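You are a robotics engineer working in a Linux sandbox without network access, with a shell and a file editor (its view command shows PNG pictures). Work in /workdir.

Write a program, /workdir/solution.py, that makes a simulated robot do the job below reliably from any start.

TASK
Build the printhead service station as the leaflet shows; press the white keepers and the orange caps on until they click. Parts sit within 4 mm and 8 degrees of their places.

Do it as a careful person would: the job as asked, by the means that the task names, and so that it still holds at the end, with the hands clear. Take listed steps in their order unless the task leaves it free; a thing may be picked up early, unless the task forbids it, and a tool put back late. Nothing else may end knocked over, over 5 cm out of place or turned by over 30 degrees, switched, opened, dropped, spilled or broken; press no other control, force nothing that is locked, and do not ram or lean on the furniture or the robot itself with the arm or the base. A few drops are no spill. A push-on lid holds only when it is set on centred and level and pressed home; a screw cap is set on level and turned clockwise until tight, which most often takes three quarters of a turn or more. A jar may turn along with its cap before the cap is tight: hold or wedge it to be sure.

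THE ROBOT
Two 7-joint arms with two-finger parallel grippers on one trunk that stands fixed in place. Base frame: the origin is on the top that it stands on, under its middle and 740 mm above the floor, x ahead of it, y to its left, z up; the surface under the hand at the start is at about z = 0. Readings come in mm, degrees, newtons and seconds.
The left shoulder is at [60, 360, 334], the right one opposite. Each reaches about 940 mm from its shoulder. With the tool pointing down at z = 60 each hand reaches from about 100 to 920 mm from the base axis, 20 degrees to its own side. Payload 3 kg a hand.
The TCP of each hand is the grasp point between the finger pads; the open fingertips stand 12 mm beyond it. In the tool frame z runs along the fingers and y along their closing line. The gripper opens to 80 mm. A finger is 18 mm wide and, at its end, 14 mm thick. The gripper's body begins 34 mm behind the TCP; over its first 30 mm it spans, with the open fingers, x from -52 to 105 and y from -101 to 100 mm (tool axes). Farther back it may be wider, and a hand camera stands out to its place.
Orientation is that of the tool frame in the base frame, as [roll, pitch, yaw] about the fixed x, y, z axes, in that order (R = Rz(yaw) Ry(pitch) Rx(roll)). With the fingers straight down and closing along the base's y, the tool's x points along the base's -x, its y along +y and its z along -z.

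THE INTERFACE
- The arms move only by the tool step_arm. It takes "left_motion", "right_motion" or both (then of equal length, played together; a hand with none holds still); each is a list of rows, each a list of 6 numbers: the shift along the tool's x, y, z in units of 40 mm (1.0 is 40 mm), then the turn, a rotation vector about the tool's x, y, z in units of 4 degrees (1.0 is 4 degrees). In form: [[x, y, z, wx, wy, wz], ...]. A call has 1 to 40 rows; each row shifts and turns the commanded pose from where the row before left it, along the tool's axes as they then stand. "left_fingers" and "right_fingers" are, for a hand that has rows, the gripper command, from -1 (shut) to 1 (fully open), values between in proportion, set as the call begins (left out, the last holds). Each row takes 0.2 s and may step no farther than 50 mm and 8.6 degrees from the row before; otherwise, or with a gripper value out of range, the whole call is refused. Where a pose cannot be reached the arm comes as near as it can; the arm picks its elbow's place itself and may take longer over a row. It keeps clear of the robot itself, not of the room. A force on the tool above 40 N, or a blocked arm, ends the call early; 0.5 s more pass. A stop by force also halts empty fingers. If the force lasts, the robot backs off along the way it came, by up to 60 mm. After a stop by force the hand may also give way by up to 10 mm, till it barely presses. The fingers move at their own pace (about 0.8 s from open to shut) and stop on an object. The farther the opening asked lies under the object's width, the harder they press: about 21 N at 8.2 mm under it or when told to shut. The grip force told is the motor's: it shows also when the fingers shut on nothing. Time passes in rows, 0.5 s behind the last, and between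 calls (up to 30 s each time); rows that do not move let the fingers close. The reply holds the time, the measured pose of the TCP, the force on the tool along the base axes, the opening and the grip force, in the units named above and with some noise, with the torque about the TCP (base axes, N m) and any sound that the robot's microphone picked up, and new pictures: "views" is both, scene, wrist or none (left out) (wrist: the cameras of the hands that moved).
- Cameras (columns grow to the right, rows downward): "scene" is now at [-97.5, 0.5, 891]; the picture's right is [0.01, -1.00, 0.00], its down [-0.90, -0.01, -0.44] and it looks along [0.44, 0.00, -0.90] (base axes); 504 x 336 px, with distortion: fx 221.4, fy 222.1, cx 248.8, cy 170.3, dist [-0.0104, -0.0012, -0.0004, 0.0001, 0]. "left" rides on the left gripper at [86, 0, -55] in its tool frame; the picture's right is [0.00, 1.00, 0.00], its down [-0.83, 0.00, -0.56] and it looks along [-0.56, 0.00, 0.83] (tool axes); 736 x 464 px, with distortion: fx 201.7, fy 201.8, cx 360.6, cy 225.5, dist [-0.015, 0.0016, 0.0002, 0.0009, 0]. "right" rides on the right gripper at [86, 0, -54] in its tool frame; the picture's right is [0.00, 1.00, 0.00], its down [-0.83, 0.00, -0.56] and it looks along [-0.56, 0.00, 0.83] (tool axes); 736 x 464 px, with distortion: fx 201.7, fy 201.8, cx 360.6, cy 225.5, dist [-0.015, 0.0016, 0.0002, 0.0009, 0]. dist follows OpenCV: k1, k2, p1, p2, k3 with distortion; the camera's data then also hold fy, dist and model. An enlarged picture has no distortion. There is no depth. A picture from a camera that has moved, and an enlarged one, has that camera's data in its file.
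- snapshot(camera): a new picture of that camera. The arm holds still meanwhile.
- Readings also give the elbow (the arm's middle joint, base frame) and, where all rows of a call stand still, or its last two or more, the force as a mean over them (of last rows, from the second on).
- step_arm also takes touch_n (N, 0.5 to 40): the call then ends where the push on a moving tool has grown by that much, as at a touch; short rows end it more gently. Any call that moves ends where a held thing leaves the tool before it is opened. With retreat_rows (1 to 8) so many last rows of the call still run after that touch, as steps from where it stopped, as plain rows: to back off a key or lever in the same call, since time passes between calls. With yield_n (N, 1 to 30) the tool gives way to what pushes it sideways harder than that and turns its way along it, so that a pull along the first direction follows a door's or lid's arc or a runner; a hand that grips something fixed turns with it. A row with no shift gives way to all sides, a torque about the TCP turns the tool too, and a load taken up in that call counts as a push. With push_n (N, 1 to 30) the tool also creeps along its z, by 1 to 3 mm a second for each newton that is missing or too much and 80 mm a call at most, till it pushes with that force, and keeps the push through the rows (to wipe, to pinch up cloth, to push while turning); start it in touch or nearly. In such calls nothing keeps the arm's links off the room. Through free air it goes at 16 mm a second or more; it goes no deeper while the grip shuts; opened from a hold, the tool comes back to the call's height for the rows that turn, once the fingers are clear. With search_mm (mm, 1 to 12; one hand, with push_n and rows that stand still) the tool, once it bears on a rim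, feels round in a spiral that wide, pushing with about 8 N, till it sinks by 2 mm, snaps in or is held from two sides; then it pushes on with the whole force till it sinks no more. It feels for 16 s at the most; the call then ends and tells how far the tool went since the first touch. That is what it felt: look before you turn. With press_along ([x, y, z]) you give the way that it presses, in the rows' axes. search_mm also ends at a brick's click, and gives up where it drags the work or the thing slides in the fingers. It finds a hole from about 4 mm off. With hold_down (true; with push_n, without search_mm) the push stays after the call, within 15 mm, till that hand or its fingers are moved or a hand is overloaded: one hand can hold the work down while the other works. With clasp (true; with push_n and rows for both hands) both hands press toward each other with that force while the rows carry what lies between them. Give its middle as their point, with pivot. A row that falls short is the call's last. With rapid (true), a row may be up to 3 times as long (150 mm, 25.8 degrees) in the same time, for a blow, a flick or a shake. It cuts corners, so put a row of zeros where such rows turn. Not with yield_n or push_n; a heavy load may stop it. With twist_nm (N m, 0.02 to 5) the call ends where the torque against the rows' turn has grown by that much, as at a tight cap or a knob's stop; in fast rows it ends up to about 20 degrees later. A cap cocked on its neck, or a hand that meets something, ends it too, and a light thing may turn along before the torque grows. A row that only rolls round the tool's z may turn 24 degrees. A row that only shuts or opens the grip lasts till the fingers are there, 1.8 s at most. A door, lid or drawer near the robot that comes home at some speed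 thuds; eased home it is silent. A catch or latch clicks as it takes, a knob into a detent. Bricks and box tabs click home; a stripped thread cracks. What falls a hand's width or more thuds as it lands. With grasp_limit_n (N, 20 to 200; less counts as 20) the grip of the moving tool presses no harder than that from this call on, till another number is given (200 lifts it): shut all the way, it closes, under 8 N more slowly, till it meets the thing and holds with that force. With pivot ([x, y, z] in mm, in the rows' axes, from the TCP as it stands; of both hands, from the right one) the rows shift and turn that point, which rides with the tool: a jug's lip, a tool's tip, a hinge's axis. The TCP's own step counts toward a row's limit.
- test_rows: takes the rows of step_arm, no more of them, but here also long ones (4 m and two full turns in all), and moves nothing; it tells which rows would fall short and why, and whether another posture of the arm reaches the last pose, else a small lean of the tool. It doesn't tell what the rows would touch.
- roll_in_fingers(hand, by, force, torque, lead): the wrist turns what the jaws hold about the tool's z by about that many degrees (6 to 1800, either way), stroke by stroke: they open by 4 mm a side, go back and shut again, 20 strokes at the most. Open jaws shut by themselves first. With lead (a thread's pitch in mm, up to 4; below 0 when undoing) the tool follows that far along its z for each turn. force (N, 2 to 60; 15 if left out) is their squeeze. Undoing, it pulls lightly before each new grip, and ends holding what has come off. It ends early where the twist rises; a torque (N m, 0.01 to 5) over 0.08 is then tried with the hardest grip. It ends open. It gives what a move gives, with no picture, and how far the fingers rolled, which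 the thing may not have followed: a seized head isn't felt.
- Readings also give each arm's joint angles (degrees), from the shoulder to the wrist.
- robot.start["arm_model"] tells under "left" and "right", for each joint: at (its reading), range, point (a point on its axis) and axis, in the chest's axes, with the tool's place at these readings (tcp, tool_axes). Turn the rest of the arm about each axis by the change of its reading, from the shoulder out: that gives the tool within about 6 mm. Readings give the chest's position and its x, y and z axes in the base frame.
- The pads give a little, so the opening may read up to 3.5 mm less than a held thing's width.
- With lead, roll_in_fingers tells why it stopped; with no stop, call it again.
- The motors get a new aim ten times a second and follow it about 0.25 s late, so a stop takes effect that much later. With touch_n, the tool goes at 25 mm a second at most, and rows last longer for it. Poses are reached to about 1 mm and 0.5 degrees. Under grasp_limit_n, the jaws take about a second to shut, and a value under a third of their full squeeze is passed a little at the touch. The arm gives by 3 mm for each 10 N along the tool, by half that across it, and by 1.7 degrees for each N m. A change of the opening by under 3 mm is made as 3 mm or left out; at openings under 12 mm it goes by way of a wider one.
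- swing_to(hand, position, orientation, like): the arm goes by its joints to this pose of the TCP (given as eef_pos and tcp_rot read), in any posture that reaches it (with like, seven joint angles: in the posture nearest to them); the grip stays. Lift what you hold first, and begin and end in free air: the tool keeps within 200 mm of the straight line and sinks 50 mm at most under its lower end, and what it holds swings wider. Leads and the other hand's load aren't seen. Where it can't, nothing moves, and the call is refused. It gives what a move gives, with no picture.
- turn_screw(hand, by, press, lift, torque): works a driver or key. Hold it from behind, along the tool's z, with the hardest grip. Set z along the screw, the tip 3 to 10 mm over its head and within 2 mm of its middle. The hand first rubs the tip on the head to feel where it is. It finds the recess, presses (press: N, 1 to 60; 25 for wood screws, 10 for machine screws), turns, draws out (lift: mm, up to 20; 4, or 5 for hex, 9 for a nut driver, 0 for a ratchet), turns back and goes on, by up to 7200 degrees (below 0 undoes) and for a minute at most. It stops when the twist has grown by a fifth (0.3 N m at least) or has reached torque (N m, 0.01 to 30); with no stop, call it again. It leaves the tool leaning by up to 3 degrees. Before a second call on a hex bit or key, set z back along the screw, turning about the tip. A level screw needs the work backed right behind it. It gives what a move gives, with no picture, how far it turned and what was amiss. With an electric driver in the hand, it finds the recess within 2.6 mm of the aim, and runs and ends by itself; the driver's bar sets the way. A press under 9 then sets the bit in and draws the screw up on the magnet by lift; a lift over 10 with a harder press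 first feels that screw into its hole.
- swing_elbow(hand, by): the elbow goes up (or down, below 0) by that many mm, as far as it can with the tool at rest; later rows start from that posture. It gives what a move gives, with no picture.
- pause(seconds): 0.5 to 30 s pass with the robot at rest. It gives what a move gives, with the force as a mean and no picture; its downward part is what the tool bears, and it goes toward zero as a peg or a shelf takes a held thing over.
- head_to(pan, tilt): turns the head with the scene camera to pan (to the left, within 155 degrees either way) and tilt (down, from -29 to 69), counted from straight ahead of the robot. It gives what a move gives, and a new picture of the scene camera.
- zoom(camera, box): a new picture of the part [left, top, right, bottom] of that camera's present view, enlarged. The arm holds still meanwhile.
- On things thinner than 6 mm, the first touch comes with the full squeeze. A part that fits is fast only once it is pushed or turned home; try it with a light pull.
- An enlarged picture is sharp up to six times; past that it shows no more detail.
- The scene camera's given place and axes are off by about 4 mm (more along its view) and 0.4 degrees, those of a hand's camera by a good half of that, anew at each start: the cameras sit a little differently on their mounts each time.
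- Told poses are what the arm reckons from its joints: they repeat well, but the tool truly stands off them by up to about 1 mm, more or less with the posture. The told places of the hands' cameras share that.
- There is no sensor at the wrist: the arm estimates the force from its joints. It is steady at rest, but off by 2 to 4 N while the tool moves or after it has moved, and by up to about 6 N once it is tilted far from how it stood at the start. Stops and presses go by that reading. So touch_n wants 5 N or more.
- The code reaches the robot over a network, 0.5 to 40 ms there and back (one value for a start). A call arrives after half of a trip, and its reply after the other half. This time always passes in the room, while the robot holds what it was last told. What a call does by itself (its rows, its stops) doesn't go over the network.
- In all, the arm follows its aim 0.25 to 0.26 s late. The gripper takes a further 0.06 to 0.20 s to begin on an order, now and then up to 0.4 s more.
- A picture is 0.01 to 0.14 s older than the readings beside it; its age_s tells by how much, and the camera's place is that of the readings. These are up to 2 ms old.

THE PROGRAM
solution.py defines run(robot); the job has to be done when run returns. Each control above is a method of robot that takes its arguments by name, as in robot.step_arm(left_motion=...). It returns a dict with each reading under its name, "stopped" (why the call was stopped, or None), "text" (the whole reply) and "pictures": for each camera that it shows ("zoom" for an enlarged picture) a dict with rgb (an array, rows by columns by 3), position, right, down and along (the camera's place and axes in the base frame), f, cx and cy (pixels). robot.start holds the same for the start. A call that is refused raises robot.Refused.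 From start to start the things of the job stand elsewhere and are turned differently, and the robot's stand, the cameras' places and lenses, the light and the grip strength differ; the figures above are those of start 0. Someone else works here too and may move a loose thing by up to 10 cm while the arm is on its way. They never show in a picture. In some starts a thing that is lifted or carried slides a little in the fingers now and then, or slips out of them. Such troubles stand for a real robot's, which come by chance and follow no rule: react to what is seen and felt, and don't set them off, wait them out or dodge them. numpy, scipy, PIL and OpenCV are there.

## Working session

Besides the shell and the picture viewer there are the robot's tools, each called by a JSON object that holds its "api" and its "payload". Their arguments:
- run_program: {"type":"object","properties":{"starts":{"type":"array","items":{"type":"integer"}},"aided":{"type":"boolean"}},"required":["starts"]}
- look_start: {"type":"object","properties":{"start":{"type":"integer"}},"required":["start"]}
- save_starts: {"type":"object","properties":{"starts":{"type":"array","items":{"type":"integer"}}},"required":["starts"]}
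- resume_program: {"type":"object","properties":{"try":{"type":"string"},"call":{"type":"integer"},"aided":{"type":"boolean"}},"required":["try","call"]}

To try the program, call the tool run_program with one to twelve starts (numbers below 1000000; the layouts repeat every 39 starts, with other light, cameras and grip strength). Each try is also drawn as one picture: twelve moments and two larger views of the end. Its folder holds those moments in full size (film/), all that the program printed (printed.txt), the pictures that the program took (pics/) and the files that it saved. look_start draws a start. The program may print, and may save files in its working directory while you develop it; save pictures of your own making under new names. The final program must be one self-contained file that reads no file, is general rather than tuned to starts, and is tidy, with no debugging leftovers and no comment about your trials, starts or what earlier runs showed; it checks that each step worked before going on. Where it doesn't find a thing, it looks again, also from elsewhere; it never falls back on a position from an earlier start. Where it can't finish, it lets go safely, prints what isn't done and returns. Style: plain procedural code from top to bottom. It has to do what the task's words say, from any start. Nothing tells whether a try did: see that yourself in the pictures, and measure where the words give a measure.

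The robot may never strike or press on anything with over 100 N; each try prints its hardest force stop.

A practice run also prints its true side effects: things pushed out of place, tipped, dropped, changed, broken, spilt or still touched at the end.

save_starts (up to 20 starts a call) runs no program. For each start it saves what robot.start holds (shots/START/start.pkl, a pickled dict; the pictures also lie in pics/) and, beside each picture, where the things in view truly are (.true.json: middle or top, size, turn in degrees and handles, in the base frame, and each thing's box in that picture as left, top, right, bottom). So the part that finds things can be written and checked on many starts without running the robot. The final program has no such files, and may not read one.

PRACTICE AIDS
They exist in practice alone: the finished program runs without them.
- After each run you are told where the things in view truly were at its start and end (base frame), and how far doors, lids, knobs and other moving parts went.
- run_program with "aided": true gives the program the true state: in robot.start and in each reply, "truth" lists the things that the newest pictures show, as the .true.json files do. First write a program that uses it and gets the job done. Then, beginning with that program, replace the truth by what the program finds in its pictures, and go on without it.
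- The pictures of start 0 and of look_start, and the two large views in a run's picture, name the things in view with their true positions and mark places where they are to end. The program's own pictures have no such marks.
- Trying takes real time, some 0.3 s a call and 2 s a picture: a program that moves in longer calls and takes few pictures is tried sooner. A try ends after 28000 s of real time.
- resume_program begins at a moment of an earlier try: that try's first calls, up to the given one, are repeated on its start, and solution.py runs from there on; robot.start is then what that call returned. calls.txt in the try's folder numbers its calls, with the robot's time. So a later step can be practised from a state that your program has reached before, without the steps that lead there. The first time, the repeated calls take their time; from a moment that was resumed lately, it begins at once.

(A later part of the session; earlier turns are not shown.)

```bash
cd /workdir; cat build.sh; wc -l src/*.py; ls; ls tmp | head -100
```

```text
#!/bin/bash
# build.sh [extra dev files...] -> solution.py
cd /workdir; cat src/*.py "$@" > solution.py; python3 -m py_compile solution.py
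  176 src/a_geom.py
  102 src/a_parts.py
  223 src/b_arm.py
  134 src/c_edges.py
  153 src/d_move.py
  410 src/e_find.py
  227 src/f_plan.py
  425 src/g_job.py
 1850 total
__pycache__
ba.py
ba2.py
build.sh
dev_shapes.py
devaid.py
devcollect.py
devlib.py
devtail.py
devtruth.py
fingcal.py
mont.py
ortho.py
pics
runs
shots
solution.py
src
start0
tmp
xl.py
a.png
a.txt
a1.png
a2.png
b.png
b.txt
ba.pkl
c.png
crop.py
crops.py
dbg.py
det1.py
det2.py
det3.py
det4.py
endt.py
exp1.py
exp2.py
exp_margin.py
exp_slide.py
exp_why.py
f0.pkl
f1.pkl
inject.py
k.py
lay.py
lg.sh
load.txt
m.png
m2.png
m3.png
marks.py
o.png
o1.txt
o2.txt
p0.txt
p1.txt
p2.txt
pa1.txt
plan.py
plan_all.py
prof
refused.py
room.py
s1.pkl
s2.pkl
showv.py
sm.sh
src_1230
src_1500
src_1700
src_1800
stats.py
sub.py
swings.pkl
t.py
t1.py
t10.py
t11.py
t12.py
t13.py
t14.py
t14b.py
t15.py
t16.py
t17.py
t18.py
t19.py
t2.py
t20.py
t3.py
t4.py
t5.py
t9.py
w23.pkl
```

```bash
cd /workdir; cat src/g_job.py
```

```text
# ---------------------------------------------------------------- close looks

# Where the tool may be for a look at a part: (mm towards the camera's side, mm up, tilt, extra cost).
VANTAGES = [(40, 118, 0, 0), (60, 98, 20, 0), (-130, 90, 34, 40), (-100, 80, 50, 60), (70, 185, 0, 80)]


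def view_of(world, hand, thing, margin):
    return sort_colours(world, look(world, hand, corners_of(thing), margin))


def find_again(world, thing, views):
    """Finds a loose part anew in the views; tells whether it is there."""
    kind, old, astray = thing["kind"], thing["pose"], thing["doubt"] == WIDE_LOOK
    twins = [middle_of(other) for other in loose_of(world, kind) if other is not thing and other["doubt"] < WIDE_LOOK]
    found = [seen for seen in recognise(world, views, kind, [] if astray else [old])
             if seen["score"] > 0.9 - 0.2 * (astray and is_perched(seen)) + 0.001 * np.linalg.norm(middle_of(seen) - middle_of(thing))
             and all(np.linalg.norm(middle_of(seen) - twin) > 10 for twin in twins)]
    if found:
        pose = max(found, key=lambda seen: seen["score"] - 0.3 * is_perched(seen))["pose"]
        turn = heading_of(pose[:3, :2].T @ old[:3, 0])
        if not KINDS[kind]["round"] or abs(pose[2, 2]) < 0.9:
            turn = 180 * round(turn / 180)
        thing["pose"] = pose @ spin(z=turn)
    return bool(found)


def vantage_points(world, thing):
    """Postures from which a hand's camera sees the part, the handiest first; a lying part is seen from one of its ends."""
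    middle, blocks, options = middle_of(thing), obstacles(world), []
    for hand, heading, (out, up, tilt, extra) in itertools.product(HANDS, range(0, 360, 30), VANTAGES):
        way = spin(z=heading)[:3, 0]
        tool = shift(*(middle + out * way + up * UP)) @ pointing_down(heading, tilt)
        cost, posture = best_stance(stances(world, hand, tool, 80, blocks), posture_of(world, hand))
        if posture is not None:
            sideways = abs(way @ thing["pose"][:3, 2]) < 0.8 and abs(thing["pose"][2, 2]) < 0.5
            hidden = point_gaps(np.linspace(middle, apply(tool, MOUNT[:3, 3]), 40), obstacles(world, thing)).min() < 3
            options.append((cost + extra + 8 * (not is_parked(world, other_hand(hand))) + 100 * sideways + 150 * hidden, hand, posture, way))
    return [option[1:] for option in sorted(options, key=lambda option: option[0])]


def inspect(world, thing):
    """Settles where a part is and which way round; a part that is not seen from three sides is struck off."""
    middle, views, ways, found = middle_of(thing), [], [], False
    for hand, posture, way in vantage_points(world, thing):
        if all(way @ other < 0.4 for other in ways) and park(world, other_hand(hand)) and swing(world, hand, posture):
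            open_wide(world, hand)
            views, ways = views + [view_of(world, hand, thing, thing["doubt"])], ways + [way]
            wanted = 1 if thing["doubt"] == WIDE_LOOK else 3 if is_perched(thing) else 1 + KINDS[thing["kind"]]["round"]
            found = len(views) >= wanted and find_again(world, thing, views)
            if len(views) == 3 or found and (thing["doubt"] == WIDE_LOOK or not is_perched(thing)):
                break
    else:
        found = find_again(world, thing, views) if views else thing["doubt"] == CLOSE_LOOK
    if found:
        thing["doubt"] = CLOSE_LOOK if thing["doubt"] == WIDE_LOOK else 0
        return
    if thing["doubt"] == CLOSE_LOOK:
        world["dismissed"].append(middle)
    world["things"] = [other for other in world["things"] if other is not thing]
    world["mishaps"] += 1


def refit_station(world, view):
    """Corrects the station's pose from a close view; tells whether it is where it was thought to be."""
    start, others = world["things"][0]["pose"], blockers(view, [thing for thing in world["things"] if thing["seat"] is None])
    pose, share = fit_shape(view, KINDS["station"]["shape"], start, [2.5, 2.5, 0.1, 0.03, 0.03, 1], others)
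    note("station", step_between(start, pose), round(share, 2))
    if share > 0.5:
        place_station(world, settled("station", pose))
    return share > 0.5


def refit_grip(world, view, thing, hold):
    """Corrects how the part sits between the fingers, where it may have slid; tells whether it was seen there."""
    inside = dict(view, eye=world["mount"][hold["hand"]])
    fits = [fit_shape(inside, KINDS[thing["kind"]]["shape"], hold["grip"], [slide, 0.15, slide, 0.3, twist, 0.3],
                      [(hand_shape(view["opening"]), shift())]) for slide, twist in ((1.5, 2.5), (4, 8))]
    for pose, share in fits: note("grip", step_between(hold["grip"], pose), round(share, 2))
    pose, share = fits[int(fits[1][1] > fits[0][1] + 0.05)]
    if share > 0.3:
        hold["grip"] = pose
    thing["pose"] = view["tool"] @ hold["grip"]
    return share > 0.3


def sits_in_seat(world, hand, thing):
    view = look(world, hand, corners_of(thing), 15)
    others = blockers(view, [other for other in world["things"] if other is not thing])
    pose, share = fit_shape(view, KINDS[thing["kind"]]["shape"], thing["pose"], [1.5, 1.5, 0.7, 2, 2, 0.03 if KINDS[thing["kind"]]["round"] else 2], others)
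    note("seated", step_between(thing["pose"], pose), round(share, 2))
    return share > 0.35 and near(pose, thing["pose"], 3.5, 7)


# ---------------------------------------------------------------- taking, seating and putting down

# How far above its seat each part first meets its guide, and where a part is tried next (mm) if it does not go in.
LEADS = dict(pad=14.2, hood=28, spring=36.2, wiper=9.2, sled=16.2, keeper=10.2, cap=5)
OFFSETS = [(0, 0), (0, 0), (1.2, 0), (-0.6, 1), (-0.6, -1)]
CLICKING = ("keeper", "cap")


def has_hold(world, hold):
    return 0.45 * hold["width"] < world["now"][hold["hand"] + "_width"] < hold["width"] + 2.5


def rise(world, hand, height, way=UP):
    """Draws the tool up to the height."""
    lack = height - world["aim"][hand][2, 3]
    if lack > 1:
        glide(world, hand, shift(*lack * way) @ world["aim"][hand], 15)


def fits_at(world, thing, hand, tool, opening):
    pieces = tool @ hand_blocks(opening)
    return block_gaps(pieces, obstacles(world, thing)).min() > -0.7 and lowest(pieces) > -0.5 and in_reach(world, hand, tool)


def take(world, thing, hold):
    """Picks the part up; tells whether the hand holds it."""
    hand, way, planned = hold["hand"], hold["way"], thing["pose"]
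    if not (park(world, other_hand(hand)) and swing(world, hand, hold["posture"])):
        thing["failed"].append((hand, hold["tool"]))
        return False
    set_fingers(world, hand, hold["width"] + APPROACH_PLAY)
    if not is_perched(thing) and not find_again(world, thing, [view_of(world, hand, thing, 15)]):
        thing["failed"].append((hand, hold["tool"]))
        thing["doubt"] = WIDE_LOOK
        return False
    tool = hold["tool"] = thing["pose"] @ inverse(planned) @ hold["tool"]
    if not same_rest(thing["kind"], planned, thing["pose"], 8):
        return False
    if not fits_at(world, thing, hand, tool, hold["width"] + APPROACH_PLAY):
        thing["failed"].append((hand, tool))
        return False
    if glide(world, hand, shift(*40 * way) @ tool) and (glide(world, hand, tool, 5, touch_n=7) or near(world["aim"][hand], tool, 2.5, 2)):
        set_fingers(world, hand, 0)
        note("took", step_between(tool, tool_of(world, hand)), hold["width"], world["now"][hand + "_width"])
        if has_hold(world, hold):
            world["held"], thing["hold"], hold["grip"] = thing, hold, gripped(thing, tool_of(world, hand))
            rise(world, hand, tool[2, 3] + HOVER, way)
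            return True
        set_fingers(world, hand, hold["width"] + APPROACH_PLAY)
    rise(world, hand, tool[2, 3] + HOVER, way)
    thing["failed"].append((hand, tool))
    thing["doubt"] = WIDE_LOOK
    return False


def let_go(world, thing, hold, play, way=UP):
    hand = hold["hand"]
    thing["pose"], world["held"] = tool_of(world, hand) @ hold["grip"], None
    set_fingers(world, hand, hold["width"] + play)
    rise(world, hand, world["aim"][hand][2, 3] + HOVER, way)


def set_down(world, thing, hold, release):
    """Lowers the held part to its release and lets go, unless something stops it well above that."""
    hand, tool, way = hold["hand"], release["tool"], release["way"]
    if glide(world, hand, shift(*45 * way) @ tool) and glide(world, hand, shift(*6 * way) @ tool, 5, touch_n=6):
        glide(world, hand, tool, 1.5, touch_n=6)
    short = tool_of(world, hand)[2, 3] - tool[2, 3]
    if has_hold(world, hold) and short < 14:
        if short > 1.5:
            glide(world, hand, shift(z=-min(short, 4)) @ world["aim"][hand])
        let_go(world, thing, hold, APPROACH_PLAY, way)
        thing.update(pose=settled(thing["kind"], thing["pose"]), failed=[])
    else:
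        rise(world, hand, tool[2, 3] + HOVER, way)


def aim_at_seat(world, thing, hold, goal):
    """The tool pose that puts the held part in its seat, from one picture of both; None if either is amiss."""
    hand = hold["hand"]
    thing["pose"] = tool_of(world, hand) @ hold["grip"]
    view = look(world, hand, np.r_[corners_of(thing), corners_of(dict(thing, pose=world["things"][0]["pose"] @ goal))], 22)
    if not refit_grip(world, view, thing, hold):
        return None
    if not refit_station(world, view):
        world["stale"] = True
        return None
    tool = world["things"][0]["pose"] @ goal @ inverse(hold["grip"])
    return tool if fits_at(world, thing, hand, tool, hold["width"] + RELEASE_PLAY) else None


def press(world, hand, forces, heard):
    """Presses straight down, ever harder, until there have been more clicks than were heard before."""
    for force in forces:
        if world["clicks"] == heard:
            glide(world, hand, shift(z=-4 - 0.4 * force) @ world["aim"][hand], 1, touch_n=force)


def press_with_fingertips(world, hand, thing, heard):
    tool = tool_of(world, hand)
    top = apply(thing["pose"], [0, 0, KINDS[thing["kind"]]["size"][2]])
    tool[:3, 3] = top - 12 * tool[:3, 2]
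    set_fingers(world, hand, 0)
    if glide(world, hand, shift(z=12) @ tool):
        glide(world, hand, shift(z=-4) @ tool, 2, touch_n=7)
        press(world, hand, (16, 26, 36), heard)
    rise(world, hand, tool[2, 3] + HOVER)


def feel_round(world, hand, radius):
    """Presses down lightly while the tool goes once round a small level circle."""
    aim, angles = world["aim"][hand], np.radians(np.arange(0, 361, 45))
    circle = np.pad(radius * np.c_[np.cos(angles), np.sin(angles)], ((1, 2), (0, 1)))
    rows = np.pad(np.diff(circle, axis=0) @ aim[:3, :3] / 40, ((0, 0), (0, 3)))
    call(world, "step_arm", **{hand + "_motion": rows.tolist()}, push_n=8, press_along=(-aim[2, :3]).tolist())
    tool = tool_of(world, hand)
    world["aim"][hand] = tool if world["now"]["stopped"] else shift(z=tool[2, 3] - aim[2, 3]) @ aim


def insert(world, thing, hold, goal):
    """Lowers the held part into its seat, feeling for the way where it catches; tells whether it went in."""
    hand, above, heard = hold["hand"], LEADS[thing["kind"]] + 7, world["clicks"]
    tool = aim_at_seat(world, thing, hold, goal)
    for x, y in OFFSETS:
        if tool is None or not glide(world, hand, shift(z=above) @ tool, 15):
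            return False
        tool = aim_at_seat(world, thing, hold, goal)
        if tool is None or not glide(world, hand, shift(x, y, above) @ tool):
            return False
        glide(world, hand, shift(x, y, -5) @ tool, 2.5, touch_n=7)
        for radius in (0.8, 1.5, 2.2, None):
            short = tool_of(world, hand)[2, 3] - tool[2, 3]
            note("down", step_between(tool, tool_of(world, hand)))
            if world["clicks"] > heard or short < 3 and has_hold(world, hold):
                return True
            if radius and has_hold(world, hold):
                feel_round(world, hand, radius)
        rise(world, hand, tool[2, 3] + above)
    return False


def seat_part(world, thing, seat, hold, goal):
    """Puts the held part in its seat, presses it home if it is one that clicks, and checks it."""
    hand, clicks, heard = hold["hand"], thing["kind"] in CLICKING, world["clicks"]
    if not insert(world, thing, hold, goal):
        return
    if clicks:
        press(world, hand, (16, 24), heard)
    let_go(world, thing, hold, RELEASE_PLAY)
    thing["pose"] = world["things"][0]["pose"] @ seat
    sits = sits_in_seat(world, hand, thing)
    if clicks and sits and world["clicks"] == heard:
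        press_with_fingertips(world, hand, thing, heard)
    if world["clicks"] > heard if clicks else sits:
        thing["seat"] = seat
        join_station(world)
    else:
        thing["doubt"] = WIDE_LOOK
        world["mishaps"] += 1


def carries(world, hold):
    return world["held"] is not None and has_hold(world, hold)


def leave_here(world, thing, hold):
    """Lowers the held part onto whatever is under it and lets go."""
    aim = world["aim"][hold["hand"]]
    glide(world, hold["hand"], shift(z=10 - aim[2, 3]) @ aim, 3, touch_n=6)
    let_go(world, thing, hold, APPROACH_PLAY)
    thing["doubt"] = WIDE_LOOK


def put_back(world, thing, hold):
    """Puts the held part down where it came from, or else on a free spot, or else on whatever is under it."""
    hand = hold["hand"]
    note("PUT BACK")
    rise(world, hand, 100)
    for turns_left in (None, 0, 1, 0, 1, 2)[int(is_perched(dict(thing, pose=hold["tool"] @ hold["grip"]))):]:
        if carries(world, hold):
            world["stances"] = {}
            release = hold if turns_left is None else plan_set_down(world, thing, None, hold, posture_of(world, hand), turns_left)
            if release and swing(world, hand, release["posture"]):
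                set_down(world, thing, hold, release)
    if carries(world, hold):
        leave_here(world, thing, hold)
    thing["failed"].append((hand, hold["tool"]))


def deliver(world, thing, seat, hold, release):
    """Takes the held part to its release; if that goes wrong, it is put back, or noted as fallen."""
    hand = hold["hand"]
    for _ in range(3):
        if release and carries(world, hold) and swing(world, hand, release["posture"]):
            if release["turns left"] < 0:
                seat_part(world, thing, seat, hold, release["goal"])
            else:
                set_down(world, thing, hold, release)
            break
        if release and carries(world, hold):
            world["stances"] = {}
            release = plan_release(world, thing, seat, hold, posture_of(world, hand), release["turns left"])
    if carries(world, hold):
        put_back(world, thing, hold)
    if world["held"]:
        note("FELL")
        thing.update(pose=resting(thing["kind"], spin(), *tool_of(world, hand)[:2, 3]), doubt=WIDE_LOOK, failed=[])
        world["held"] = None
        world["mishaps"] += 1
        rise(world, hand, 120)


# ---------------------------------------------------------------- the job


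def slide_part(world, thing, seat):
    """Slides the part under the fingertips to where it can be taken; tells whether there was a way to try."""
    plan = None if is_perched(thing) else plan_slide(world, thing, seat)
    note("SLIDE", thing["kind"], plan and (plan["hand"], plan["way"], plan["tool"][:3, 0]))
    if not plan:
        return False
    hand, tool, back = plan["hand"], plan["tool"], along_fingers(plan["tool"])
    thing["failed"].append((hand, tool))
    if park(world, other_hand(hand)) and swing(world, hand, plan["posture"]) and fits_at(world, thing, hand, tool, 0):
        set_fingers(world, hand, 0)
        if glide(world, hand, shift(*12 * back) @ tool, 15):
            glide(world, hand, shift(z=-4) @ tool, 2, touch_n=6)
            glide(world, hand, shift(*plan["way"]) @ world["aim"][hand], 2.5, push_n=6, press_along=(-tool[2, :3]).tolist())
            thing.update(pose=shift(*plan["way"]) @ thing["pose"], failed=[], doubt=WIDE_LOOK)
        rise(world, hand, tool[2, 3] + HOVER, back)
    return True


def drag_chassis(world):
    """Slides the empty chassis a little by one of its walls, and has the bench surveyed again."""
    plan = plan_drag(world)
    note("DRAG", plan and {k: plan[k] for k in ("cost", "hand", "width")}, plan and step_between(world["things"][0]["pose"], plan["end"] @ plan["grip"]))
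    if not plan:
        world["dragged"] = True
        return
    hand, world["stale"] = plan["hand"], True
    if park(world, other_hand(hand)) and swing(world, hand, plan["posture"]):
        set_fingers(world, hand, plan["width"] + APPROACH_PLAY)
        found = refit_station(world, look(world, hand, plan["end"][:3, 3] - 15 * UP, 60))
        tool = world["things"][0]["pose"] @ inverse(plan["grip"])
        if found and glide(world, hand, shift(z=40) @ tool) and glide(world, hand, tool, 5, touch_n=7):
            set_fingers(world, hand, 0)
            world["dragged"] = has_hold(world, plan)
            if world["dragged"]:
                glide(world, hand, plan["end"], 2, touch_n=12)
                place_station(world, settled("station", tool_of(world, hand) @ plan["grip"]))
            set_fingers(world, hand, plan["width"] + APPROACH_PLAY)
        rise(world, hand, tool[2, 3] + HOVER)


def move_part(world, thing, seat):
    """Moves the part one step nearer to its seat (or just aside, without a seat); tells whether there was a way to try."""
    plan = plan_transfer(world, thing, seat)
    note("PLAN", thing["kind"], plan and (plan[0]["hand"], plan[1]["turns left"], round(float(plan[0]["width"]))))
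    if plan and take(world, thing, plan[0]):
        deliver(world, thing, seat, *plan)
    return bool(plan)


def work_on(world, kind, seat):
    """Does whatever comes next for one step of the leaflet."""
    if world["stale"] or not loose_of(world, kind):
        note("SURVEY")
        world["stale"] = False
        survey(world)
        if len(station_of(world)) == 1 and not world["dragged"] and not seats_in_reach(world, world["things"][0]["pose"], 90):
            return drag_chassis(world)
    parts = sorted(loose_of(world, kind), key=lambda thing: (not is_perched(thing), thing["doubt"] < WIDE_LOOK, not is_upright(thing), thing["doubt"]))
    for thing in parts:
        if thing["doubt"]:
            note("INSPECT", kind, thing["doubt"])
            return inspect(world, thing)
        if len(thing["failed"]) in (3, 6) and slide_part(world, thing, seat) or move_part(world, thing, seat):
            return
    for thing in parts:
        if slide_part(world, thing, seat):
            return
        if thing["failed"]:
            thing["failed"] = []
            return
        others = [other for other in world["things"] if other["seat"] is None and other is not thing]
        for other in sorted(others, key=lambda other: np.linalg.norm(middle_of(other) - middle_of(thing)))[:2]:
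            if np.linalg.norm(middle_of(other) - middle_of(thing)) < 120 and move_part(world, other, None):
                return
    world["stale"], world["unreached"] = True, {hand: [] for hand in HANDS}
    world["dead ends"] += 1


def get_ready(world):
    """Parks both arms and calibrates their cameras."""
    for hand, arm in world["arms"].items():
        parked = tool_in(arm, world["other posture"][other_hand(hand)])
        glide(world, hand, parked, 35, **{hand + "_fingers": 1.0})
    for hand in HANDS:
        for x, y in ((310, 430), (310, 250), (250, 100)):
            tool = shift(x, y * side_of(hand), 120) @ pointing_down(180, 25)
            if park(world, other_hand(hand)) and swing_to_pose(world, hand, tool) and calibrate_camera(world, hand):
                break


def follow_leaflet(world):
    """Takes the steps in their order, and stops at one that cannot be done."""
    for kind, seat in steps_left(world):
        world["dead ends"] = 0
        for attempt in itertools.count():
            if attempt == 40 or world["dead ends"] == 4:
                return
            work_on(world, kind, seat)
            if any(thing["seat"] is seat for thing in world["things"]):
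                break


def run(robot):
    world = make_world(robot)
    try:
        get_ready(world)
        follow_leaflet(world)
    except robot.Refused as refusal:
        print("The robot refused a call:", refusal)
    if world["held"]:
        leave_here(world, world["held"], world["held"]["hold"])
    for hand in HANDS:
        park(world, hand)
    if steps_left(world):
        print("Not done: these parts are not in place:", ", ".join(kind for kind, _ in steps_left(world)))
```

```bash
cd /workdir; cat src/a_geom.py src/a_parts.py
```

```text
"""Builds the printhead service station with the two arms, guided by the hand cameras."""

import itertools

import cv2
import numpy as np
from scipy.sparse.csgraph import dijkstra
from scipy.spatial import ConvexHull
from scipy.spatial.transform import Rotation
from scipy.stats import theilslopes

HANDS = ("left", "right")
RANDOM = np.random.default_rng(0)
UP = np.array([0.0, 0.0, 1.0])


# ---------------------------------------------------------------- poses (4 x 4, mm and degrees)


def shift(x=0.0, y=0.0, z=0.0):
    pose = np.eye(4)
    pose[:3, 3] = x, y, z
    return pose


def spin(x=0.0, y=0.0, z=0.0):
    pose = np.eye(4)
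    pose[:3, :3] = cv2.Rodrigues(np.radians([x, y, z]))[0]
    return pose


def frame(axes, position):
    pose = shift(*position)
    pose[:3, :3] = Rotation.from_matrix(np.transpose(axes)).as_matrix()
    return pose


def pointing_down(heading, tilt=0.0):
    """A tool orientation: the camera's side faces the heading, and a positive tilt lifts that side."""
    return spin(z=heading) @ spin(x=180) @ spin(y=tilt)


def inverse(pose):
    return np.linalg.inv(pose)


def apply(pose, points):
    points = np.asarray(points, float)
    moved = points @ np.swapaxes(pose[..., :3, :3], -1, -2)
    return moved + (pose[..., :3, 3] if points.ndim == 1 else pose[..., None, :3, 3])


def nudged(pose, step):
    """The pose shifted by step[:3] and turned about its own origin by step[3:], in the outer axes."""
    result = spin(*step[3:]) @ pose
    result[:3, 3] = pose[:3, 3] + step[:3]
    return result


def step_between(first, second):
    turn = Rotation.from_matrix(second[:3, :3] @ first[:3, :3].T).as_rotvec(degrees=True)
    return np.r_[second[:3, 3] - first[:3, 3], turn]


def near(first, second, mm, degrees):
    step = step_between(first, second)
    return np.linalg.norm(step[:3]) < mm and np.linalg.norm(step[3:]) < degrees


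def heading_of(vector):
    return np.degrees(np.arctan2(vector[1], vector[0]))


def unit(vectors):
    return vectors / np.maximum(np.linalg.norm(vectors, axis=-1, keepdims=True), 1e-9)


def turn_onto(vector, target):
    """The least turn that carries a vector onto a unit vector less than a right angle away."""
    axis = np.cross(unit(vector), target)
    return np.degrees(np.arcsin(np.linalg.norm(axis))) * unit(axis)


# ---------------------------------------------------------------- blocks, for keeping clear of things

CUBE = np.array(list(itertools.product((-1, 1), repeat=3)), float)


def block(x0, x1, y0, y1, z0, z1):
    """A block, as the matrix that maps CUBE onto it."""
    return shift((x0 + x1) / 2, (y0 + y1) / 2, (z0 + z1) / 2) @ np.diag([(x1 - x0) / 2, (y1 - y0) / 2, (z1 - z0) / 2, 1])


def drum(x, y, radius, height, sides=8):
    half = radius * np.tan(np.pi / sides)
    return [shift(x, y) @ spin(z=turn) @ block(-radius, radius, -half, half, 0, height) for turn in np.arange(0, 180, 360 / sides)]


def point_gaps(points, blocks):
    """The distance from each point to the nearest block."""
    half = np.linalg.norm(blocks[:, :3, :3], axis=1)
    local = apply(inverse(blocks), points.reshape(-1, 3))
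    outside = np.maximum(np.abs(local) - 1, 0) * half[:, None]
    return np.sqrt((outside ** 2).sum(axis=2).min(axis=0)).reshape(points.shape[:-1])


def block_gaps(first, second):
    """For each of the first blocks, the least gap to the second ones along a separating axis."""
    one, other = np.broadcast_arrays(first[:, None, :3].swapaxes(-1, -2), second[None, :, :3].swapaxes(-1, -2))
    crossed = np.cross(one[:, :, :3, None], other[:, :, None, :3]).reshape(len(first), len(second), 9, 3) + 1e-6
    axes = unit(np.concatenate([one[:, :, :3], other[:, :, :3], crossed], axis=2)).swapaxes(-1, -2)
    apart = np.abs((one[:, :, 3:] - other[:, :, 3:]) @ axes)[:, :, 0]
    return (apart - np.abs(one[:, :, :3] @ axes).sum(axis=2) - np.abs(other[:, :, :3] @ axes).sum(axis=2)).max(axis=2).min(axis=1)


def lowest(blocks):
    return apply(blocks, CUBE)[..., 2].min()


# ---------------------------------------------------------------- shapes of convex solids, for seeing things


def layers(*rectangles, at=(0, 0)):
    """Corners of a solid through level rectangles, each given as (length, width, height)."""
    return [(at[0] + i * length / 2, at[1] + j * width / 2, z)
            for length, width, z in rectangles for i in (-1, 1) for j in (-1, 1)]


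def discs(*circles, at=(0, 0)):
    """Corners of a round solid through level circles, each given as (radius, height)."""
    return [(at[0] + r * np.cos(a), at[1] + r * np.sin(a), z)
            for r, z in circles for a in np.radians(np.arange(0, 360, 15))]


def walls(length, width, thick, low, high, chamfer, at=(0, 0)):
    """Four mitred walls round an opening, chamfered at the mouth."""
    profile = [(0, low), (thick, low), (thick, high), (chamfer, high), (0, high - chamfer)]
    corners = [(-1, -1), (1, -1), (1, 1), (-1, 1), (-1, -1)]
    return [[(at[0] + i * (length / 2 + out), at[1] + j * (width / 2 + out), z) for i, j in ends for out, z in profile]
            for ends in zip(corners, corners[1:])]


def ring(inner, outer, low, high, at=(0, 0)):
    angles = np.radians(np.arange(0, 361, 20))
    return [[(at[0] + r * np.cos(a), at[1] + r * np.sin(a), z) for a in ends for r in (inner, outer) for z in (low, high)]
            for ends in zip(angles, angles[1:])]


def make_shape(solids):
    points, planes, starts, edges, normals = [], [], [], [], []
    for corners in solids:
        hull = ConvexHull(np.array(corners, float))
        faces, face_of = np.unique(hull.equations.round(4) + 0.0, axis=0, return_inverse=True)
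        for triangle, others in enumerate(hull.neighbors):
            for k, other in enumerate(others):
                if triangle < other and face_of[triangle] != face_of[other]:
                    edges.append(np.delete(hull.simplices[triangle], k) + len(points))
                    normals.append(hull.equations[[triangle, other], :3])
        starts.append(len(planes))
        planes.extend(faces)
        points.extend(corners)
    return dict(solids=[np.array(s, float) for s in solids], points=np.array(points, float), planes=np.array(planes),
                starts=np.array(starts), edges=np.array(edges), normals=np.array(normals))


def cast(shape, pose, origin, rays):
    """How far each ray runs before it meets the shape (inf if it misses), and the face's normal there."""
    planes, starts = shape["planes"].astype(np.float32), shape["starts"]
    slope = (rays @ pose[:3, :3]).astype(np.float32) @ planes[:, :3].T
    slope[slope == 0] = 1e-9
    run = -(planes[:, :3] @ apply(inverse(pose), origin) + planes[:, 3]).astype(np.float32) / slope
    entering = np.where(slope < 0, run, -np.inf)
    enter = np.maximum.reduceat(entering, starts, axis=1)
    leave = np.minimum.reduceat(np.where(slope > 0, run, np.inf), starts, axis=1)
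    depth = np.where((enter < leave) & (enter > 0), enter, np.inf).min(axis=1)
    return depth, planes[np.argmax(entering == depth[:, None], axis=1), :3]


# ---------------------------------------------------------------- the parts, each with its origin under its middle

FLOOR = 5.8
WELL, POSTS, WIPER_POCKETS = (-86, 0), ((0, 0), (96, 0)), ((-36, -16), (-36, 16))
CAP_POCKETS = (-28.5, -9.5, 9.5, 28.5)
POST_TIPS = np.array([block(x - 3, x + 3, -3, 3, 39, 42) for x, _ in POSTS])
RIMS = [block(-19.9, 116, -39.9, -37.2, 5.6, 14.5), block(-19.9, 116, 37.2, 39.9, 5.6, 14.5),
        block(113.2, 116, -37.2, 37.2, 5.6, 14.5)]


def make_kind(colour, size, solids, hold=0.0, blocks=None, is_round=False):
    """hold is the height at which the finger pads take the upright part."""
    whole = block(-size[0] / 2, size[0] / 2, -size[1] / 2, size[1] / 2, 0, size[2])
    return dict(colour=colour, size=np.array(size, float), shape=make_shape(solids), hold=hold,
                blocks=np.array(blocks or [whole]), round=is_round)


KINDS = {
    "chassis": make_kind(
        "black", (232, 80, 42),
        [layers((200, 50, 0), (200, 50, 2.8)), layers((231.7, 79.8, 2.8), (231.7, 79.8, 5.6)),
         *apply(np.array(RIMS), CUBE), *walls(36.8, 52.8, 3, 5.6, 20, 1.5, WELL),
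         *(wall for at in WIPER_POCKETS for wall in walls(12.6, 24.6, 3, 5.6, 15, 1.2, at)),
         *(discs((3, 5.6), (3, 40.5), (1.8, 42), at=at) for at in POSTS)],
        blocks=[block(-116, 116, -40, 40, 0, 6), *RIMS, block(-107.4, -64.6, -29.4, 29.4, 0, 20),
                block(-45.3, -26.7, -31.3, 31.3, 0, 15), *(block(x - 3, x + 3, -3, 3, 0, 42) for x, _ in POSTS)]),
    "pad": make_kind("pale", (36, 52, 28), [layers((34.3, 50.3, 0), (36, 52, 0.85), (36, 52, 27), (34, 50, 28))], 22.5),
    "hood": make_kind(
        "grey", (49, 65, 34),
        [*walls(43.6, 59.6, 2.6, 0, 34, 0.01), *(layers((43.6, 3, 30), (43.6, 3, 34), at=(0, y)) for y in range(-20, 21, 10))], 23),
    "spring": make_kind("grey", (12, 12, 20), [discs((5.4, 0), (6, 0.8), (6, 19.2), (5.4, 20))], 16, is_round=True),
    "wiper": make_kind(
        "green", (12, 24, 31),
        [layers((10.5, 22.5, 0), (12, 24, 0.75), (12, 24, 21)), layers((3.2, 22, 21), (1.4, 22, 31))], 20.5,
        blocks=[block(-6, 6, -12, 12, 0, 21), block(-1.6, 1.6, -11, 11, 21, 31)]),
    "sled": make_kind(
        "blue", (115, 36, 11),
        [layers((78, 36, 0), (78, 36, 6)), *(wall for x in CAP_POCKETS for wall in walls(13.6, 28.6, 3, 6, 11, 1.2, (x, 0))),
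         *ring(3.35, 9.5, 0, 5.5, (-48, 0)), *ring(3.35, 9.5, 0, 5.5, (48, 0))], 7,
        blocks=[block(-39, 39, -18, 18, 0, 11), block(-57.5, 57.5, -9.5, 9.5, 0, 5.5)]),
    "keeper": make_kind("pale", (14, 14, 14), [discs((7, 0), (7, 13), (6, 14))], 12, is_round=True),
    "cap": make_kind(
        "orange", (13, 28, 18), [layers((11.4, 26.4, 0), (13, 28, 0.8), (13, 28, 15)), *walls(8.2, 23.2, 2.4, 15, 18, 1)], 13),
}

# The leaflet's steps: each part with its seat in the chassis's frame.
STEPS = [("pad", shift(*WELL, FLOOR)), ("hood", shift(*WELL, FLOOR)),
         *(("spring", shift(*at, FLOOR)) for at in POSTS), *(("wiper", shift(*at, FLOOR)) for at in WIPER_POCKETS),
         ("sled", shift(48, 0, FLOOR + 20)), *(("keeper", shift(*at, FLOOR + 26)) for at in POSTS),
         *(("cap", shift(48 + x, 0, FLOOR + 26)) for x in CAP_POCKETS)]

# How a part can rest, give or take half a turn about the upright.
RESTS = [spin(x=180), spin(), spin(y=90), spin(y=-90), spin(x=90), spin(x=-90)]
ALIKE_BOTH_WAYS_UP = ("pad", "spring")


def resting(kind, turn, x=0.0, y=0.0, level=0.0):
    """The pose of a part that is turned so, with its middle over (x, y) and its lowest point on the level."""
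    middle = apply(turn, [0, 0, KINDS[kind]["size"][2] / 2])
    return shift(x - middle[0], y - middle[1], level - apply(turn, KINDS[kind]["shape"]["points"])[:, 2].min()) @ turn


def middle_of(thing):
    return apply(thing["pose"], [0, 0, KINDS[thing["kind"]]["size"][2] / 2])


def blocks_of(thing):
    return thing["pose"] @ KINDS[thing["kind"]]["blocks"]


def corners_of(thing):
    return apply(blocks_of(thing), CUBE).reshape(-1, 3)


# ---------------------------------------------------------------- the robot's own build

MOUNT = shift(85.55, 0, -54.2) @ spin(z=90) @ spin(x=-34.23)
PALM = [block(-24, 24, -101, 101, -45, -34), block(-32, 32, -103, 103, -105, -42), block(-52, -28, -40, 40, -90, -38),
        block(30, 88, -35, 35, -105, -47), block(88, 98, -35, 35, -105, -51), block(98, 106, -35, 35, -105, -60)]
FINGER = [block(-9, 9, 0, 14.5, -7, 12), shift(0, 15.5, -5.9) @ spin(x=31) @ block(-10.5, 10.5, -8, 0, -22, 0),
          block(-11.5, 11.5, 8, 27.5, -35, -22)]
FEET = (60, -360), (60, 360)
STAND = [*drum(0, 0, 48, 88), block(-140, 72, -27, 27, 88, 110), shift(0, 0, 108) @ spin(y=-8) @ block(-22, 18, -16, 16, 0, 800),
         *(piece for x, y in FEET for piece in
           (*drum(x, y, 72, 140), block(-95, 76, y - 94, y + 94, 0, 22), block(-95, 60, y - 72, y + 72, 0, 105)))]
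# Where the arms must not go: close to their feet, and round the back of the mast.
KEEP_OUT = [*(piece for foot in FEET for piece in (*drum(*foot, 94.5, 35, 16), *shift(z=35) @ drum(*foot, 99, 120, 16))),
            shift(0, 0, 108) @ spin(y=-8) @ block(-600, 0, -10, 10, 0, 800)]

# Sharp edges of one finger, as pairs of ends (x, y out from the pad's face, z in the tool frame).
FINGER_LINES = np.array([
    [(8.93, 9.36, -5.87), (8.83, 9.41, 7.76)], [(7.14, 9.76, 11.01), (7.1, -0.49, 10.79)],
    [(-8.69, 8.06, -5.68), (-8.8, 0.1, -5.41)], [(-8.8, 0.1, -5.41), (-8.66, -0.04, 0.66)],
    [(8.74, 7.97, -6.01), (-7.51, 7.97, -6.04)], [(8.77, 14.41, -5.89), (8.79, 14.29, 7.6)],
    [(8.82, 15.93, -6.18), (10.14, 23.25, -19.19)], [(-8.83, 8.22, -6.64), (-10.06, 15.01, -18.12)],
    [(7.2, 14.46, 11.0), (7.38, 10.5, 10.89)]])


def hand_blocks(opening):
    return np.array([spin(z=side) @ shift(y=opening / 2) @ piece for side in (0, 180) for piece in FINGER] + PALM)
```

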